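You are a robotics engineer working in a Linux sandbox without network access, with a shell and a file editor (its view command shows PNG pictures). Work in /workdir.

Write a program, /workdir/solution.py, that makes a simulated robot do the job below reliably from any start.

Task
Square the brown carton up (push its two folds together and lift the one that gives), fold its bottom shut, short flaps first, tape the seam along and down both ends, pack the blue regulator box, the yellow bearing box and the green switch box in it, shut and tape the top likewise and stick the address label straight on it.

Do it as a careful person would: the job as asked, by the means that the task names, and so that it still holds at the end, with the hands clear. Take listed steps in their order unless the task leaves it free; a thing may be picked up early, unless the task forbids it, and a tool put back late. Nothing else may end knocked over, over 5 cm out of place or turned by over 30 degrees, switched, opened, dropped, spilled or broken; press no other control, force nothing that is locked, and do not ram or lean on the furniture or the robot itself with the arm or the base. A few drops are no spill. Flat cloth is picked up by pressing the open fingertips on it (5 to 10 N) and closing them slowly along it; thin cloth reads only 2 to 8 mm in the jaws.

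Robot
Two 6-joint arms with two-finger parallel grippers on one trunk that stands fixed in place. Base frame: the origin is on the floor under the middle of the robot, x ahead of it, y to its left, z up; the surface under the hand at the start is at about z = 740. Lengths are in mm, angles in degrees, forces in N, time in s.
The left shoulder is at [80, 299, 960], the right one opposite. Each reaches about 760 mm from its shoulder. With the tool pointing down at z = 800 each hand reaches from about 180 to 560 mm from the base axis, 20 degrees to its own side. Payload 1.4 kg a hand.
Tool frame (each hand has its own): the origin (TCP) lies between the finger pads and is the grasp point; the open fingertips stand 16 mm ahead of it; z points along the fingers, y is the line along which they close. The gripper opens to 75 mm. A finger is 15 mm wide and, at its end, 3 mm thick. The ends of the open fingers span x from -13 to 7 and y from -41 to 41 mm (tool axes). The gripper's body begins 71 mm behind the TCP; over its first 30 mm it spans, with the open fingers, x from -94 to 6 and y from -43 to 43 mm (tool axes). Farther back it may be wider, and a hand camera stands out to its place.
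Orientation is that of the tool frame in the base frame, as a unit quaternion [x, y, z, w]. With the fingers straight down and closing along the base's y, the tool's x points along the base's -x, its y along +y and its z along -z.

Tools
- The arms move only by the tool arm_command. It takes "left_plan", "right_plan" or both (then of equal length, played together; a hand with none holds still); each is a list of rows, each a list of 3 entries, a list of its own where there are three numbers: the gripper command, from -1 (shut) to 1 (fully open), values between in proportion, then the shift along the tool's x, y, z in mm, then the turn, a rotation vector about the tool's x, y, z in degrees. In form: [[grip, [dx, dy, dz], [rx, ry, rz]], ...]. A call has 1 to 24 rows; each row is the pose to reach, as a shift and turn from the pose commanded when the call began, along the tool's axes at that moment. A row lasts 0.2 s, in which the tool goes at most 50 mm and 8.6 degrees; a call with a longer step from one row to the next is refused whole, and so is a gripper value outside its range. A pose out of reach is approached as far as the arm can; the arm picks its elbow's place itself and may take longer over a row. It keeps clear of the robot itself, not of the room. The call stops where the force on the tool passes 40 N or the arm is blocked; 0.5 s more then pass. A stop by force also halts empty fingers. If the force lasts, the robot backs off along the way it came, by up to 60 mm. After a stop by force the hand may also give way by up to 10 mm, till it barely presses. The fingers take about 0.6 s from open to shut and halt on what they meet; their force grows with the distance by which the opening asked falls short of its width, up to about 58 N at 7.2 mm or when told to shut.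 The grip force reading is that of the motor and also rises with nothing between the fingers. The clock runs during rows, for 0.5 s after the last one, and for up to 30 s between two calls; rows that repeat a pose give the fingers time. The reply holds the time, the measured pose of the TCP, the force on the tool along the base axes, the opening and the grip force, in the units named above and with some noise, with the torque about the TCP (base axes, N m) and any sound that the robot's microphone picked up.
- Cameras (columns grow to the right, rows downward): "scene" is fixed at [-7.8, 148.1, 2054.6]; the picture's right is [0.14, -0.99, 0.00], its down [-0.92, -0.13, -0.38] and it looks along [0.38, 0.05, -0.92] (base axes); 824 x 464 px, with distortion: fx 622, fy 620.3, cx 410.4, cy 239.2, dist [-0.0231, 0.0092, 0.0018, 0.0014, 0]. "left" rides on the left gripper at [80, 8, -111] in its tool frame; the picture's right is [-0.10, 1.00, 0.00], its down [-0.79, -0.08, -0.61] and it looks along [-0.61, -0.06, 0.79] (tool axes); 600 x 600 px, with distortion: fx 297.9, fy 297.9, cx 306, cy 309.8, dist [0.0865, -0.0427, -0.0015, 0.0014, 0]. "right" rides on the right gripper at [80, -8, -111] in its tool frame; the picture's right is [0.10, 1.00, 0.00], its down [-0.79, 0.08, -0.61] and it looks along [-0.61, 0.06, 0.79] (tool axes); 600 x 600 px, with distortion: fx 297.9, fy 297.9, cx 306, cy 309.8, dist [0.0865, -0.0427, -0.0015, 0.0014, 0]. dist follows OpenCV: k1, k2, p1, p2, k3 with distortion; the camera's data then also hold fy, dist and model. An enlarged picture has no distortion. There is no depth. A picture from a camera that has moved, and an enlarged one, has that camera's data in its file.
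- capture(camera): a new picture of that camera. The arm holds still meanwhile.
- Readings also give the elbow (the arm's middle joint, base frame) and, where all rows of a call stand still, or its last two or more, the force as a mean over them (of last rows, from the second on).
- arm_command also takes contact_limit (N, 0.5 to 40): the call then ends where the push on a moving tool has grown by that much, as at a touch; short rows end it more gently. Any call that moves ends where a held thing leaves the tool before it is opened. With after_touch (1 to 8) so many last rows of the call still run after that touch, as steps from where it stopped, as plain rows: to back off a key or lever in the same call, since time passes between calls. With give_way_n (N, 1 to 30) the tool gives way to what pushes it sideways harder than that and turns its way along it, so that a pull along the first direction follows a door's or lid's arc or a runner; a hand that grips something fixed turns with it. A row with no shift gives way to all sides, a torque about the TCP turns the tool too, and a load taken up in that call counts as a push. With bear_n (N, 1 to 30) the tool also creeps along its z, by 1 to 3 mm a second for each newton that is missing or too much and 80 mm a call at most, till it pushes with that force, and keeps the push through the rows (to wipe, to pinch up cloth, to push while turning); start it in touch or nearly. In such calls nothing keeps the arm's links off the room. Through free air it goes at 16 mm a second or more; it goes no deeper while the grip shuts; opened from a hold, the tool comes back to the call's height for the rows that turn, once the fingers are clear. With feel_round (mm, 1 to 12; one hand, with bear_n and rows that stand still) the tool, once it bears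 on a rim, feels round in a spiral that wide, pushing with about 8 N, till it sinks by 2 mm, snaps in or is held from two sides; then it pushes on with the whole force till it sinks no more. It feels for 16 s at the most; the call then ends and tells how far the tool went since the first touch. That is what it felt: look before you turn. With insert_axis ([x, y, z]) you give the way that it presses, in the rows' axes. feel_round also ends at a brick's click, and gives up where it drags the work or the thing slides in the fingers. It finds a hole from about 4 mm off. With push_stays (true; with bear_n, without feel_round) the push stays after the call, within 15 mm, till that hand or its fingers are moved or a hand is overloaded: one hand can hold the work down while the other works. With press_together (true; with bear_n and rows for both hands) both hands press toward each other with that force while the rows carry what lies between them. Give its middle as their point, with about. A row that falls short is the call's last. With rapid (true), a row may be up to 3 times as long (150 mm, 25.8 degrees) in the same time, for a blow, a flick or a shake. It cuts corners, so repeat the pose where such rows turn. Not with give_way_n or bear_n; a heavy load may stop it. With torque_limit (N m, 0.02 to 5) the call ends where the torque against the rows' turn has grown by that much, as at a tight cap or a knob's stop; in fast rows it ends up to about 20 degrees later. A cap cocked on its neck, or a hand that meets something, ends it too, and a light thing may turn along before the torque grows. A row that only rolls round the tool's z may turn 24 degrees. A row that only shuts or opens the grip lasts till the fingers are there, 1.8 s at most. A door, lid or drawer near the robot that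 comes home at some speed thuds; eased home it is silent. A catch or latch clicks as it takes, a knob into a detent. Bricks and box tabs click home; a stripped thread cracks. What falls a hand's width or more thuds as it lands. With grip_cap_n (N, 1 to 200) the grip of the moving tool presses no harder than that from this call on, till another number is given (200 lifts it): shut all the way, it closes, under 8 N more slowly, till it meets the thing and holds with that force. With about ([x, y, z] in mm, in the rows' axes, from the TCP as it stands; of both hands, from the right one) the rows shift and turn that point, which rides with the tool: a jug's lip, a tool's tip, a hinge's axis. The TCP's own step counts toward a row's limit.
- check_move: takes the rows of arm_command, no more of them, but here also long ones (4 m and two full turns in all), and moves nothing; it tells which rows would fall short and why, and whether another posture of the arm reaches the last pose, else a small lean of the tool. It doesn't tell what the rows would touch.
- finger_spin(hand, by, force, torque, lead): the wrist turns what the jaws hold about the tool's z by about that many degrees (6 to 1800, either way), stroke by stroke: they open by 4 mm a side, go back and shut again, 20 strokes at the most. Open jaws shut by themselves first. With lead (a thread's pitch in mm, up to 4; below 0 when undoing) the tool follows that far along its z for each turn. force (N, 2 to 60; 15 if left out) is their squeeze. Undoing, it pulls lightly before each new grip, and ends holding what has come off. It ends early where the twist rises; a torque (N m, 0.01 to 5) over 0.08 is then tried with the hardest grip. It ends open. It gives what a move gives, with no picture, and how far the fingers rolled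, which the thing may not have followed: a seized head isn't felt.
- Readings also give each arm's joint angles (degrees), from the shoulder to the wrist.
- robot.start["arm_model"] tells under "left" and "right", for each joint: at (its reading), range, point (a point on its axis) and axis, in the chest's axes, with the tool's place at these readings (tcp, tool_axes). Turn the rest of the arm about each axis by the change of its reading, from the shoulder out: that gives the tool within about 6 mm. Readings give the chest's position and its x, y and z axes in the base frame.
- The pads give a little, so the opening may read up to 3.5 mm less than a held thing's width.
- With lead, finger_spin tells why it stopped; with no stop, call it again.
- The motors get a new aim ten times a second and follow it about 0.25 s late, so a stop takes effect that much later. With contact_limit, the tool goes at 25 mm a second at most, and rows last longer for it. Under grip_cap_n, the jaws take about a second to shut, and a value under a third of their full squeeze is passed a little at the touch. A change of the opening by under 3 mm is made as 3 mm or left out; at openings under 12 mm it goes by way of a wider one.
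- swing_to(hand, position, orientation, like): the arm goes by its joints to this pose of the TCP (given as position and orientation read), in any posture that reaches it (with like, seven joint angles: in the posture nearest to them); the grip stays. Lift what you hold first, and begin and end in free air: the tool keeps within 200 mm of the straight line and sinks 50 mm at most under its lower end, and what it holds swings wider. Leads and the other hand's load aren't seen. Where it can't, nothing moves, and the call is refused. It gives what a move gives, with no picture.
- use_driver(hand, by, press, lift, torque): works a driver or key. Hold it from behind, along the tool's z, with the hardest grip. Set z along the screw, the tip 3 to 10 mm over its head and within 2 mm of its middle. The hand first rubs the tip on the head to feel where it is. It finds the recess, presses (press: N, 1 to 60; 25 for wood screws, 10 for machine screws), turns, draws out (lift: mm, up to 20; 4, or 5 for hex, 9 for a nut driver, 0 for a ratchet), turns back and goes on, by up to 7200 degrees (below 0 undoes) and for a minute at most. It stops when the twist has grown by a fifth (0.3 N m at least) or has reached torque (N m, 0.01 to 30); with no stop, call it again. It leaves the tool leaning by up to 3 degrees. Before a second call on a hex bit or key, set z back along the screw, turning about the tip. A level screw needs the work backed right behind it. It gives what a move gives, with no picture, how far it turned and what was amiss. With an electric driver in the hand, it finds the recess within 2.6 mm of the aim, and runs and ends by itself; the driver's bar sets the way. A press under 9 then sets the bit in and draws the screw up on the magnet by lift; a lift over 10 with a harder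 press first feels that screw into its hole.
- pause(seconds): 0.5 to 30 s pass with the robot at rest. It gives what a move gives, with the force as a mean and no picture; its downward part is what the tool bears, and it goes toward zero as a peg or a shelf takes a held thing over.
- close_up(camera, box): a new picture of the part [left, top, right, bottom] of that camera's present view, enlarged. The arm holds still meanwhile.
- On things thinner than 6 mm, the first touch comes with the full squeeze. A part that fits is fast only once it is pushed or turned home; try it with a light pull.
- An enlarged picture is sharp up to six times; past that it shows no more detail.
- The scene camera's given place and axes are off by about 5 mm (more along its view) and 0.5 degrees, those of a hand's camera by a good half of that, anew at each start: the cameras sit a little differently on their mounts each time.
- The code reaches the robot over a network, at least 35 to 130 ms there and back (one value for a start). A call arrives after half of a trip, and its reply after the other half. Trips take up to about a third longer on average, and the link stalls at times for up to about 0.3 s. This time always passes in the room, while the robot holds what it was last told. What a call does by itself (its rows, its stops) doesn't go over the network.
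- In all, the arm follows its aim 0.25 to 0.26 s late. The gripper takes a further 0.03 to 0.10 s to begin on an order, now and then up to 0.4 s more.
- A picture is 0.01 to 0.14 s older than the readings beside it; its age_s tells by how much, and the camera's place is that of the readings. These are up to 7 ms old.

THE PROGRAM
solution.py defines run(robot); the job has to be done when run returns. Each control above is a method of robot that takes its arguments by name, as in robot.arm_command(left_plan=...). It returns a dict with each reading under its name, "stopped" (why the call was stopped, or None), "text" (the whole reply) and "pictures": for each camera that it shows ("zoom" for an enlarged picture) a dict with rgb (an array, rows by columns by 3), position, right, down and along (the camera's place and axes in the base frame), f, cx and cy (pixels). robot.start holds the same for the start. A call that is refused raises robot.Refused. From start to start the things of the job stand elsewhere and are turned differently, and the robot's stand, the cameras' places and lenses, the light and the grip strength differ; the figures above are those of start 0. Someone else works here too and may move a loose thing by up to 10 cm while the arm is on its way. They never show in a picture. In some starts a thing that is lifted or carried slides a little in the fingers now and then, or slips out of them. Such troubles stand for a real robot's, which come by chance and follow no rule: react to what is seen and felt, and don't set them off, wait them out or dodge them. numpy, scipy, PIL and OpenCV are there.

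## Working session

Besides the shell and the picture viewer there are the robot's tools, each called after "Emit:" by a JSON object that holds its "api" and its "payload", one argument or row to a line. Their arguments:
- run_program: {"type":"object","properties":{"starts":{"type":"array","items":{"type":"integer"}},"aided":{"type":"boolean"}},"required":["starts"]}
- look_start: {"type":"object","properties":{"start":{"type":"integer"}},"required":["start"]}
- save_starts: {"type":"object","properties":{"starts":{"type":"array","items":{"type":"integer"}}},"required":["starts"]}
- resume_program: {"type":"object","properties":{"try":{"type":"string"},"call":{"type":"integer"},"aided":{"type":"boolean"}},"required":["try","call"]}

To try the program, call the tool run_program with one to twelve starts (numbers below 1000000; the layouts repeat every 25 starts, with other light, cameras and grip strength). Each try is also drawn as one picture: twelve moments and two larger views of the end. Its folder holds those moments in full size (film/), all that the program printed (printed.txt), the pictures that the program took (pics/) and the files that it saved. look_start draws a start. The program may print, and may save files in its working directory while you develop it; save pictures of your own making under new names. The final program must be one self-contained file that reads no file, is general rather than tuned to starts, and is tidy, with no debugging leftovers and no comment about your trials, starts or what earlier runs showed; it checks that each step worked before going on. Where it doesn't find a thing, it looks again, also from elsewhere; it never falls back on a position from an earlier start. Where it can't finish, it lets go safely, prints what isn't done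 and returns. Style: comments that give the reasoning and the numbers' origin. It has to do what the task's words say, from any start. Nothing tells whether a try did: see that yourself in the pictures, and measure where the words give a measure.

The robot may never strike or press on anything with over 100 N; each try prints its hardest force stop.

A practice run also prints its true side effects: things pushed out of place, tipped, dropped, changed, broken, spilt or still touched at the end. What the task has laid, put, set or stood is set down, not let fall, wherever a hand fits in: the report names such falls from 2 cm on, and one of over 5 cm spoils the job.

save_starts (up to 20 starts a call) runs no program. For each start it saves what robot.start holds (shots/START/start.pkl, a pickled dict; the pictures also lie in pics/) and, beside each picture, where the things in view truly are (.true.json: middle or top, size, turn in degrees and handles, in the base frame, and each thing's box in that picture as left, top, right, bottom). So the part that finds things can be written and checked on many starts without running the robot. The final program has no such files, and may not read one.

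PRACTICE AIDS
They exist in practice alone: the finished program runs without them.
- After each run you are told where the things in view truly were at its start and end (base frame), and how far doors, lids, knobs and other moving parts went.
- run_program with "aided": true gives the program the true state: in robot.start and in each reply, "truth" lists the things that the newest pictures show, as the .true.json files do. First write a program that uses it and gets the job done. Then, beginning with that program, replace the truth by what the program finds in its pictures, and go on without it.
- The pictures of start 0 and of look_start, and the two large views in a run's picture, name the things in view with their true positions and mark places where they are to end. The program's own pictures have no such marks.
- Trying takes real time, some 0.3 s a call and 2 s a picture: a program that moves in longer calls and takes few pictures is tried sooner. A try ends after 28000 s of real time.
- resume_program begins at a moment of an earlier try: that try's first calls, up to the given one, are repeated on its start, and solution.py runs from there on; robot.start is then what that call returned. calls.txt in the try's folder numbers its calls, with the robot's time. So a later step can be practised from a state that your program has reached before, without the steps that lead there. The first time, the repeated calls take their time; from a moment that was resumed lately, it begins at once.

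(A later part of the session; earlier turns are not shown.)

```bash
cd /workdir; cat src/c_vision.py src/d_things.py
```

```text
# ---------------------------------------------------------------------------- pictures

class Calibration:
    """How far the cameras' given places and the joints' readings are off.

    Each camera has a shift and a turn, and each arm six joint offsets. The spreads are those of
    the robot's description: 5 mm and 0.5 degrees for the scene camera, a good half of that for
    a hand's, and a few degrees at the tool.
    """

    SLOTS = {"scene": np.arange(6), "left": np.arange(6, 18), "right": np.arange(18, 30)}
    SPREAD = np.array([6] * 3 + [0.5] * 3 + ([4] * 3 + [0.3] * 3 + [1.5] * 3 + [2] * 3) * 2)

    def __init__(self):
        self.values = np.zeros(30)
        self.certainty = np.diag(1 / self.SPREAD ** 2)  # the inverse of the covariance
        self.grey = {}  # the table's colour in each camera

    def offsets(self, side):
        return self.values[self.SLOTS[side][6:]]

    def correction(self, side, q, offsets=None):
        """The motion that takes the tool from where it is read to where it is."""
        offsets = self.offsets(side) if offsets is None else offsets
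        return tool_at(side, q + offsets) @ inverse(tool_at(side, q))


# Colours by a = ln(R / B) and b = ln(G / sqrt(R B)), both less the table's, and by brightness as
# a share of the table's. a and b hardly change with light or shade. Measured (a, b): board
# (0.55, 0.06), tape (1.05, 0.12), wooden furniture (0.5, -0.04), red (0.95, -0.38),
# yellow (1.1, 0.37), green (-0.12, 0.4), blue (-0.85, 0). Each ramp lies between neighbours.
COLOURS = {
    "board": lambda a, b, light: ramp(a, 0.14, 0.42) * ramp(abs(b - 0.11 * a), 0.085, 0.05),
    "tape": lambda a, b, light: ramp(a, 0.7, 0.9) * ramp(abs(b - 0.11 * a), 0.14, 0.09),
    "red": lambda a, b, light: ramp(-b, 0.12, 0.26) * ramp(a, 0.2, 0.4),
    "yellow": lambda a, b, light: ramp(b - 0.11 * a, 0.05, 0.14) * ramp(a, 0.25, 0.55),
    "green": lambda a, b, light: ramp(b, 0.1, 0.28) * ramp(a, 0.3, 0.1),
    "blue": lambda a, b, light: ramp(-a, 0.2, 0.55),
    "pale": lambda a, b, light: ramp(light, 0.5, 0.95) * ramp(abs(a), 0.42, 0.14),
}


def sample(image, pixels):
    """Values between pixels; nan outside the picture."""
    grid = np.nan_to_num(pixels, nan=-9).astype(np.float32).reshape(-1, pixels.shape[-2], 2)
    values = cv2.remap(image, grid, None, cv2.INTER_LINEAR, borderValue=(np.nan,) * 3)
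    return values.reshape(pixels.shape[:-1] + image.shape[2:])


class View:
    """One picture, with its camera's data and with the robot's own parts marked as hidden."""

    def __init__(self, camera, picture, arms):
        self.camera, self.calibration = camera, arms.calibration
        self.rgb = picture["rgb"]
        self.given = pose(picture["position"],
                          np.column_stack([picture[k] for k in ("right", "down", "along")]))
        self.focal = np.array([picture["f"], picture.get("fy", picture["f"])])
        self.centre = np.array([picture["cx"], picture["cy"]])
        self.lens = picture.get("dist", np.zeros(5))
        self.maps = {}
        if camera in SIDES:
            self.joints, self.tool = arms.read_joints(camera), arms.read(camera)
        balls = both(lambda side: arms.balls(side, arms.true_joints(side)))
        self.own = np.zeros((0, 4))
        if camera in SIDES:
            fingers = moved_balls(arms.where(camera), hand_balls(arms.opening(camera)))
            self.own, balls[camera] = fingers, arm_balls(camera, arms.true_joints(camera))
        self.behind_arms = self.covered_by(np.vstack(list(balls.values())))
        self.behind_fingers = self.covered_by(self.own)

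    def place(self, values=None):
        """The camera's true pose, by the calibration or by other values for it."""
        values = self.calibration.values if values is None else values
        mine = values[Calibration.SLOTS[self.camera]]
        if self.camera == "scene":
            return pose(self.given[:3, 3] + mine[:3], rot_by(mine[3:]) @ self.given[:3, :3])
        return (self.calibration.correction(self.camera, self.joints, mine[6:])
                @ self.given @ pose(mine[:3], rot_by(mine[3:6])))

    def project(self, points, place=None):
        local = at(inverse(self.place() if place is None else place), points)
        x, y = np.moveaxis(local[..., :2] / np.maximum(local[..., 2:], 1), -1, 0)
        k1, k2, p1, p2, k3 = self.lens
        # Past the picture's corners (r2 = 2.2) the lens polynomial folds back.
        r2 = np.where(x * x + y * y < 2.2, x * x + y * y, np.nan)
        k = 1 + r2 * (k1 + r2 * (k2 + r2 * k3))
        bent = [x * k + 2 * p1 * x * y + p2 * (r2 + 2 * x * x),
                y * k + 2 * p2 * x * y + p1 * (r2 + 2 * y * y)]
        return np.stack(bent, -1) * self.focal + self.centre

    def covered_by(self, balls):
        """A coarse mask of the pixels whose rays meet any of the balls, grown by 5 mm."""
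        rows, columns = self.rgb.shape[:2]
        v, u = np.mgrid[3:rows:6, 3:columns:6]
        flat = (np.stack([u, v], -1) - self.centre) / self.focal
        centres = at(inverse(self.place()), balls[:, :3])
        along = unit(np.dstack([flat, np.ones(u.shape)])) @ centres.T
        hit = (along > 0) & ((centres ** 2).sum(1) - along ** 2 < (balls[:, 3] + 5) ** 2)
        return hit.any(-1).astype(np.uint8)

    def full_size(self, mask):
        return cv2.resize(mask, self.rgb.shape[1::-1], interpolation=cv2.INTER_NEAREST) > 0

    def table_colour(self):
        """The median of the brighter, greyer pixels on the table ahead of the robot."""
        x, y = np.mgrid[330:680:10, -300:500:10]
        image = self.rgb.astype(np.float32)
        image[self.full_size(self.behind_arms | self.behind_fingers)] = np.nan
        seen = sample(image, self.project(np.dstack([x, y, np.full(x.shape, TABLE)])))
        seen = seen[np.isfinite(seen).all(-1)] + 4
        if len(seen) < 100:
            raise Setback(f"the {self.camera} camera does not see the table")
        seen = seen[seen.mean(1) > 0.6 * np.percentile(seen.mean(1), 75)]
        warmth = np.log(seen[:, 0] / seen[:, 2])
        return np.median(seen[abs(warmth - np.percentile(warmth, 20)) < 0.12], axis=0)

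    def map(self, colour):
        """Per pixel: how much it is of this colour (nan where hidden), and its brightness."""
        if colour not in self.maps:
            if self.camera not in self.calibration.grey:
                self.calibration.grey[self.camera] = self.table_colour()
            grey = self.calibration.grey[self.camera].astype(np.float32)
            even = (cv2.GaussianBlur(self.rgb.astype(np.float32), (0, 0), 0.7) + 4) / grey
            r, g, b = cv2.split(np.log(even))
            light = even.mean(-1)
            # The green share is the noisier of the two.
            share = COLOURS[colour](r - b, cv2.GaussianBlur(g - (r + b) / 2, (0, 0), 1), light)
            # The balls are too coarse for the camera's own fingers; those are dark and grey.
            dull = cv2.GaussianBlur((light < 0.55) * (np.hypot(r - b, r - g) < 0.33) * 1.0,
                                    (0, 0), 1.5) > 0.4
            share[self.full_size(self.behind_arms) | dull & self.full_size(self.behind_fingers)] = np.nan
            self.maps = {colour: np.dstack([share, light]).astype(np.float32)}
        return self.maps[colour]


def fingertips(views):
    """The pixels of one hand's two open fingertips, each with the point that it shows.

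    They tie the camera to the fingers. The brightest of several pictures has only them dark.
    """
    view = views[0]
    light = cv2.GaussianBlur(np.max([v.rgb.mean(-1) for v in views], axis=0), (0, 0), 0.6)
    found = []
    for tip in ((5, 39.5, 16), (5, -39.5, 16)):
        u, v = view.project(at(view.tool, tip), view.given).astype(int)
        window = light[v - 25:v + 35, u - 30:u + 30]
        bright, dark = np.median(window[:10]), np.percentile(window, 10)
        parts = cv2.connectedComponents((window < (bright + dark) / 2).astype(np.uint8))[1]
        if bright > 1.8 * dark and parts[-1].any():
            rows, columns = np.nonzero(parts == np.bincount(parts[-1])[1:].argmax() + 1)
            top = rows.min()
            if top > 3:
                found.append((tip, (u - 30 + columns[rows <= top + 2].mean(), v - 25.5 + top)))
    return found


# ---------------------------------------------------------------------------- fitting outlines
# A model gives its flat faces, as an array (faces, 4 corners, 3), for a vector of values whose
# first three are x, y and yaw.

def edge_points(faces, spacing):
    """Points along the faces' edges, as the numbers of two corners and the share between them."""
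    first = np.arange(faces.size // 3)
    second = first // 4 * 4 + (first + 1) % 4
    corners = faces.reshape(-1, 3)
    counts = np.maximum(norm(corners[first] - corners[second]) // spacing, 1).astype(int)
    share = np.concatenate([(np.arange(n) + 0.5) / n for n in counts])
    return np.repeat(first, counts), np.repeat(second, counts), share[:, None]


def outline(faces, a, b, share, eye, focal):
    """Which edge points lie on the outline as seen from `eye`, and the way out from each."""
    corners = faces.reshape(-1, 3)
    rays = corners[a] * (1 - share) + corners[b] * share - eye
    across = unit(np.cross(rays, corners[b] - corners[a])) * norm(rays)[:, None] / focal
    sides = np.cross(faces - eye, np.roll(faces, -1, axis=1) - eye)
    sides *= np.sign(np.einsum("fk,fk->f", sides[:, 0], faces[:, 2] - eye))[:, None, None]

    def covered(pixels):
        return (np.einsum("nk,fek->nfe", rays + pixels * across, sides) > 0).all(2).any(1)

    # Slivers and slits a few pixels wide are lost in the blur.
    near, far = [np.array([covered(-px), covered(px)]) for px in (2, 6)]
    on = (near[0] != near[1]) & (near == far).all(0)
    return on, across * np.where(near[0], 1, -1)[:, None]


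def find_edges(image, pixels, normals, reach):
    """How far out along each normal the colour ends; nan where it does not, and which were hidden."""
    steps = np.arange(-reach - 5, reach + 6)
    lines = sample(image, pixels[:, None] + steps[:, None] * normals[:, None])
    share, light = lines[..., 0], lines[..., 1]
    n = 2 * reach + 1
    fall = sum(share[:, 5 - k:5 - k + n] - share[:, 5 + k:5 + k + n] for k in (2, 3, 4)) / 3
    fall = np.nan_to_num(fall, nan=-1)
    best = (fall - 0.3 * np.abs(steps[5:-5]) / max(reach, 8)).argmax(1)
    row, window = np.arange(len(best))[:, None], best[:, None] + np.arange(1, 10)
    share, light = share[row, window], light[row, window]
    # Against a dark ground the colour bleeds outward, so brightness has a say in the last pixel.
    inside = np.minimum(share / np.maximum(share[:, :3].max(1), 0.3)[:, None], 1)
    inside *= ramp(light / light[:, :3].min(1)[:, None], 0.3, 0.8)
    first = inside[:, :4].argmax(1)
    offset = steps[best + 1] - 0.5 + first + (inside * (np.arange(9) >= first[:, None])).sum(1)
    hidden = np.isnan(lines[:, reach:reach + 11, 0]).any(1)
    return np.where(fall[row[:, 0], best] > 0.5, offset, np.nan), hidden


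def absorb(slopes, misses, weights, normals):
    """One view's normal equations. The whole view may be off by 1.5 pixels, which is allowed for."""
    A = np.c_[slopes, normals]
    H, g = A.T @ (A * weights[:, None]), A.T @ (misses * weights)
    K = H[:-2, -2:] @ np.linalg.inv(H[-2:, -2:] + np.eye(2) / 1.5 ** 2)
    return H[:-2, :-2] - K @ H[-2:, :-2], g[:-2] - K @ g[-2:]


def fit(model, guess, views, reaches=(25, 15, 8, 4, 3), calibrate=False):
    """Move the model till its outline lies on the colour's edges, sought ever less far (mm).

    Returns the values, and the share of the outline in sight that agrees. With `calibrate`, the
    calibration is fitted along with the model, and kept if the outline agrees.
    """
    calibration = views[0].calibration
    n = len(guess)
    start = np.r_[guess, calibration.values]
    prior = np.zeros((n + 30, n + 30))
    prior[:n, :n], prior[n:, n:] = np.diag(1.0 / np.square(model.spread)), calibration.certainty
    tips = []
    for side in SIDES if calibrate else ():
        own = [view for view in views if view.camera == side]
        tips += [(own[0], *tip) for tip in fingertips(own)] if own else []
    free = n + 30 if calibrate else n
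    state = start.copy()
    nudges = np.eye(n + 30) * 0.05
    for reach in np.repeat(reaches, 2):
        faces = model.faces(state[:n])
        a, b, share = edge_points(faces, model.spacing)
        corners = np.array([faces] + [model.faces((state + d)[:n]) for d in nudges[:n]])
        corners = corners.reshape(n + 1, -1, 3)
        points = corners[:, a] * (1 - share) + corners[:, b] * share
        H, g = prior.copy(), prior @ (start - state)
        agreeing = in_sight = 0
        for view in views:
            place = view.place(state[n:])
            on, outward = outline(faces, a, b, share, place[:3, 3], view.focal[0])
            on &= np.isfinite(view.project(points[0] + outward, place) + view.project(points[0], place))[:, 0]
            if not on.any():
                continue
            pixels = view.project(points[:, on], place)
            along = view.project(points[0, on] + unit(corners[0, b] - corners[0, a])[on], place)
            normals = unit(np.nan_to_num(along - pixels[0])[:, ::-1] * (1, -1))
            step = view.project(points[0, on] + outward[on], place) - pixels[0]
            normals *= np.sign((normals * step).sum(1))[:, None]
            per_mm = view.focal[0] / norm(points[0, on] - place[:3, 3])
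            far = int(np.clip(reach * np.median(per_mm), 4, 60))
            misses, hidden = find_edges(view.map(model.colour), pixels[0], normals, far)
            agreeing += (np.abs(misses[~hidden]) < 1.5 + 2.5 * per_mm[~hidden]).sum()
            in_sight += (~hidden).sum()
            slopes = np.zeros((len(misses), n + 30))
            slopes[:, :n] = ((pixels[1:] - pixels[0]) * normals).sum(-1).T / 0.05
            for i in n + Calibration.SLOTS[view.camera] if calibrate else ():
                moved = view.project(points[0, on], view.place((state + nudges[i])[n:]))
                slopes[:, i] = ((moved - pixels[0]) * normals).sum(-1) / 0.05
            good = np.isfinite(misses + slopes.sum(1))
            weights = 1 / (3 ** 2 * (1 + (misses[good] / (0.4 * far)) ** 2))
            view_H, view_g = absorb(slopes[good], misses[good], weights, normals[good])
            H, g = H + view_H, g + view_g
        for view, tip, pixel in tips:
            def seen(values):
                mount = values[Calibration.SLOTS[view.camera]]
                return view.project(at(view.tool, tip), view.given @ pose(mount[:3], rot_by(mount[3:6])))
            slopes = np.array([seen((state + d)[n:]) - seen(state[n:]) for d in nudges]) / 0.05
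            H, g = H + slopes @ slopes.T, g + slopes @ (pixel - seen(state[n:]))
        state[:free] += np.linalg.solve(H[:free, :free], g[:free])
    # The few points added count against a fit that rests on very little.
    support = agreeing / (in_sight + 8)
    if calibrate and support >= model.enough:
        calibration.values = state[n:]
        calibration.certainty = H[n:, n:] - H[n:, :n] @ np.linalg.solve(H[:n, :n], H[:n, n:])
    return state[:n], support


def search(model, guess, views, radius, turn):
    """The three best places for the model within a radius and a turn, by the colour it covers."""
    points, signs = model.probes(np.r_[0, 0, 0, guess[3:]])
    grid = np.arange(-radius, radius + 1, model.spacing)
    shifts = np.array(list(itertools.product(grid, grid, [0])))
    shifts = shifts[norm(shifts) <= radius]
    places, scores = [], []
    for yaw in guess[2] + np.arange(-turn, turn + 1, 10):
        cloud = at(spot(*guess[:2], yaw, 0), points) + shifts[:, None]
        scores.append(sum(np.nansum(sample(view.map(model.colour), view.project(cloud))[..., 0]
                                    * signs, axis=1) for view in views))
        places.append(np.c_[guess[:2] + shifts[:, :2], np.full(len(shifts), yaw)])
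    places, scores = np.vstack(places), np.concatenate(scores)
    for _ in range(3):
        best = places[scores.argmax()]
        yield np.r_[best, guess[3:]]
        scores[norm(places - best) < 2.5 * model.spacing] = -np.inf


def locate(model, guess, views, radius=130, turn=40, trust=True):
    """The model's values and their support: from the guess if that fits well, else by a search."""
    guess = np.asarray(guess, float)
    best = fit(model, guess, views) if trust else (guess, 0)
    if best[1] < model.plenty:
        for start in search(model, guess, views, radius, turn):
            best = max(best, fit(model, start, views), key=lambda result: result[1])
            if best[1] >= model.plenty:
                break
    return best


# ---------------------------------------------------------------------------- the things

def rectangle(x0, x1, y0, y1, z0, z1=None):
    """A face that is level along x and goes from height z0 at y0 to z1 at y1."""
    z1 = z0 if z1 is None else z1
    return [(x0, y0, z0), (x1, y0, z0), (x1, y1, z1), (x0, y1, z1)]


def cuboid(centre, size):
    square = np.array(rectangle(-1, 1, -1, 1, 1))
    sides = [np.roll(square * (1, 1, s), k, axis=1) for k in range(3) for s in (1, -1)]
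    return np.array(sides) * size / 2 + centre


def face_points(faces, shares=(0.15, 0.5, 0.85)):
    weights = [((1 - u) * (1 - v), u * (1 - v), u * v, (1 - u) * v) for u in shares for v in shares]
    return (np.array(weights) @ faces).reshape(-1, 3)


class Thing:
    """A rigid thing on a level surface. `values` holds its x, y and yaw as last seen."""

    spacing = 8  # mm between the points on its outline
    spread = (40, 40, 20)  # how far its values may be from a guess
    enough, plenty = 0.5, 0.7  # shares of the outline that have to agree, and that end a search

    def __init__(self, name, colour, local, height, values):
        self.name, self.colour, self.local, self.height = name, colour, np.array(local), height
        self.values = np.array(values, float)

    @property
    def frame(self):
        return spot(*self.values[:3], self.height)

    def faces(self, values):
        return at(spot(*values[:3], self.height), self.local)

    def probes(self, values):
        """Points that should show the colour (+1) or should not (-1)."""
        points = face_points(self.faces(values))
        return points, np.ones(len(points))

    def block(self):
        """A box round the thing, as its pose and half sizes."""
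        corners = at(inverse(self.frame), self.faces(self.values)).reshape(-1, 3)
        low, high = corners.min(0), corners.max(0)
        return self.frame @ pose((low + high) / 2), (high - low) / 2


class Box(Thing):
    spacing = 6
    enough, plenty = 0.4, 0.6  # the stickers leave little colour at the ends

    def __init__(self, name, size):
        self.size = np.array(size)
        super().__init__(name, name.split()[0], cuboid(0, self.size), TABLE + size[2] / 2, (0, 0, 0))

    def probes(self, values):
        points = face_points(self.faces(values), (0.08, 0.92))
        return points, np.ones(len(points))


class Gun(Thing):
    """The tape gun on its side: x to its nose, z up. Its red hub and handle are what is sought."""

    ROLLER = np.array([141.5, -50.5, 0])  # the pressing roller's middle; its radius is 12
    WEIGHT, MASS_CENTRE = 4.7, (20, 0, 0)
    BALLS = np.array([(-135, -17, 0, 22), (-95, -17, 0, 22), (-55, -17, 0, 22), (39, 9.5, 0, 60),
                      (105, -25, 0, 30), (138, -45, 0, 30)])

    def __init__(self):
        rim = [(39 + 36 * cosd(a), 9.5 + 36 * sind(a), 24) for a in np.arange(0, 390, 15)]
        hub = [[(39, 9.5, 24), *rim[i:i + 3]] for i in range(0, 24, 2)]
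        handle = cuboid((-87, -17, 0), np.array([131, 20, 34]))
        super().__init__("tape gun", "red", [*hub, *handle], TABLE + 29, (0, 0, 0))

    def block(self):
        return self.frame, np.array([154, 63, 29])


class Label(Thing):
    """The label, x along it. On its dark feeder, the end toward -x stands out by 30 mm."""

    LENGTH, WIDTH, FEEDER = 114, 76, 75
    enough, plenty = 0.4, 0.55  # the free end does not stand out from the table

    def __init__(self, height=TABLE + FEEDER):
        super().__init__("label", "pale", [rectangle(-57, 57, -38, 38, 0)], height, (0, 0, 0))

    def probes(self, values):
        ring = [(x, y, 0) for x in range(-20, 71, 18) for y in (-48, 48)]
        ring += [(70, y, 0) for y in range(-36, 37, 18)]
        inside = face_points(self.local, (0.04, 0.35, 0.65, 0.96))
        signs = np.r_[np.ones(len(inside)), -np.ones(len(ring))]
        return at(spot(*values[:3], self.height), np.vstack([inside, ring])), signs

    def block(self):
        return self.frame @ pose((14, 0, -37)), np.array([72, 60, 38])


# The carton, measured in the pictures: its creases run round 240 x 170, the board is 3 thick, the
# long walls are 102 high and the end walls 94, and all flaps are 85 long.
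LONG, WIDE, FLAP = 240, 170, 85
HALF_LENGTH, HALF_WIDTH, HALF_HEIGHT = 123.5, 88, 52.5  # outside, when shut
FLAPS = ("near", "far", "left", "right")


class FlatCarton(Thing):
    """The flat carton. Its frame lies under the middle of the lower long wall, x along the tube.

    That wall ends at the left fold (y = 120); the right fold is at y = -290.
    """

    spacing = 12
    enough, plenty = 0.6, 0.8

    def __init__(self):
        faces = [rectangle(-51, 51, -290, -50, 13), rectangle(-47, 47, -50, 120, 13, 7.5)]
        for s in (1, -1):
            faces += [rectangle(51 * s, 136 * s, -287, -53, 13),
                      rectangle(47 * s, 132 * s, -47, 117, 13, 7.5),
                      rectangle(51 * s, 136 * s, -47, 117, 3)]
        super().__init__("carton", "board", faces, TABLE, (0, 0, 0))


class Carton(Thing):
    """The opened carton. Values: x, y, yaw, the angle of its corners and those of four flaps.

    Standing, its frame lies on the upper flaps as they will be when shut, y along the seam, and
    the flaps are the upper ones. Lying, it is that of the flat carton, and they are those toward
    the robot. Flap angles count from upright (0) to shut (90).
    """

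    spacing = 12
    enough, plenty = 0.55, 0.75

    def __init__(self, values, lying=False, other_end=0, taped=False):
        self.name, self.colour, self.values = "carton", "board", np.array(values, float)
        self.lying, self.other_end = lying, other_end
        self.height = TABLE if lying else TABLE + HALF_HEIGHT + (HALF_HEIGHT if other_end else 136)
        # Tape makes it rigid; without it the corners are soft.
        corners = 1 if taped or other_end else 30 if lying else 8
        self.spread = (40, 40, 20, corners) + ((1, 1, 1, 1) if taped else (20, 20, 6, 6))

    def angle(self, flap):
        return self.values[4 + FLAPS.index(flap)]

    @staticmethod
    def walls(corner):
        """Each wall's middle, the way in from it, and its half width and half height."""
        across = np.array([sind(corner), -cosd(corner), 0])
        inward = np.cross(across, Z)
        return {"near": (-across * WIDE / 2, X, LONG / 2, 51), "far": (across * WIDE / 2, -X, LONG / 2, 51),
                "left": (Y * LONG / 2, inward, WIDE / 2, 47),
                "right": (-Y * LONG / 2, -inward, WIDE / 2, 47)}

    def tube(self, values):
        """The pose of the tube's middle; z points to the working end."""
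        if self.lying:
            middle = (0, -WIDE / 2 * cosd(values[3]), 3 + WIDE / 2 * sind(values[3]))
            return spot(*values[:3]) @ pose(middle, rot(Y, -90))
        return spot(*values[:3], self.height - HALF_HEIGHT)

    def faces(self, values):
        faces = []
        for (middle, inward, half, high), angle in zip(self.walls(values[3]).values(), values[4:]):
            side = np.cross(inward, Z)
            outer, edge = middle - 2.5 * inward, (half + 2) * side
            faces.append([outer + u * edge + v * high * Z for u, v in ((-1, -1), (1, -1), (1, 1), (-1, 1))])
            for up, a in ((Z, angle), (-Z, self.other_end)):
                crease, edge = middle - 1.5 * inward + high * up, (half - 2) * side
                flap = FLAP * (sind(a) * inward + cosd(a) * up)
                faces.append([crease - edge, crease + edge, crease + edge + flap, crease - edge + flap])
        return at(self.tube(values), faces)

    def crease(self, flap):
        """The middle of an upper flap's crease, and the level way in from it."""
        middle, inward, _, high = self.walls(self.values[3])[flap]
        tube = self.tube(self.values)
        return at(tube, middle - 1.5 * inward + high * Z), tube[:3, :3] @ inward
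```

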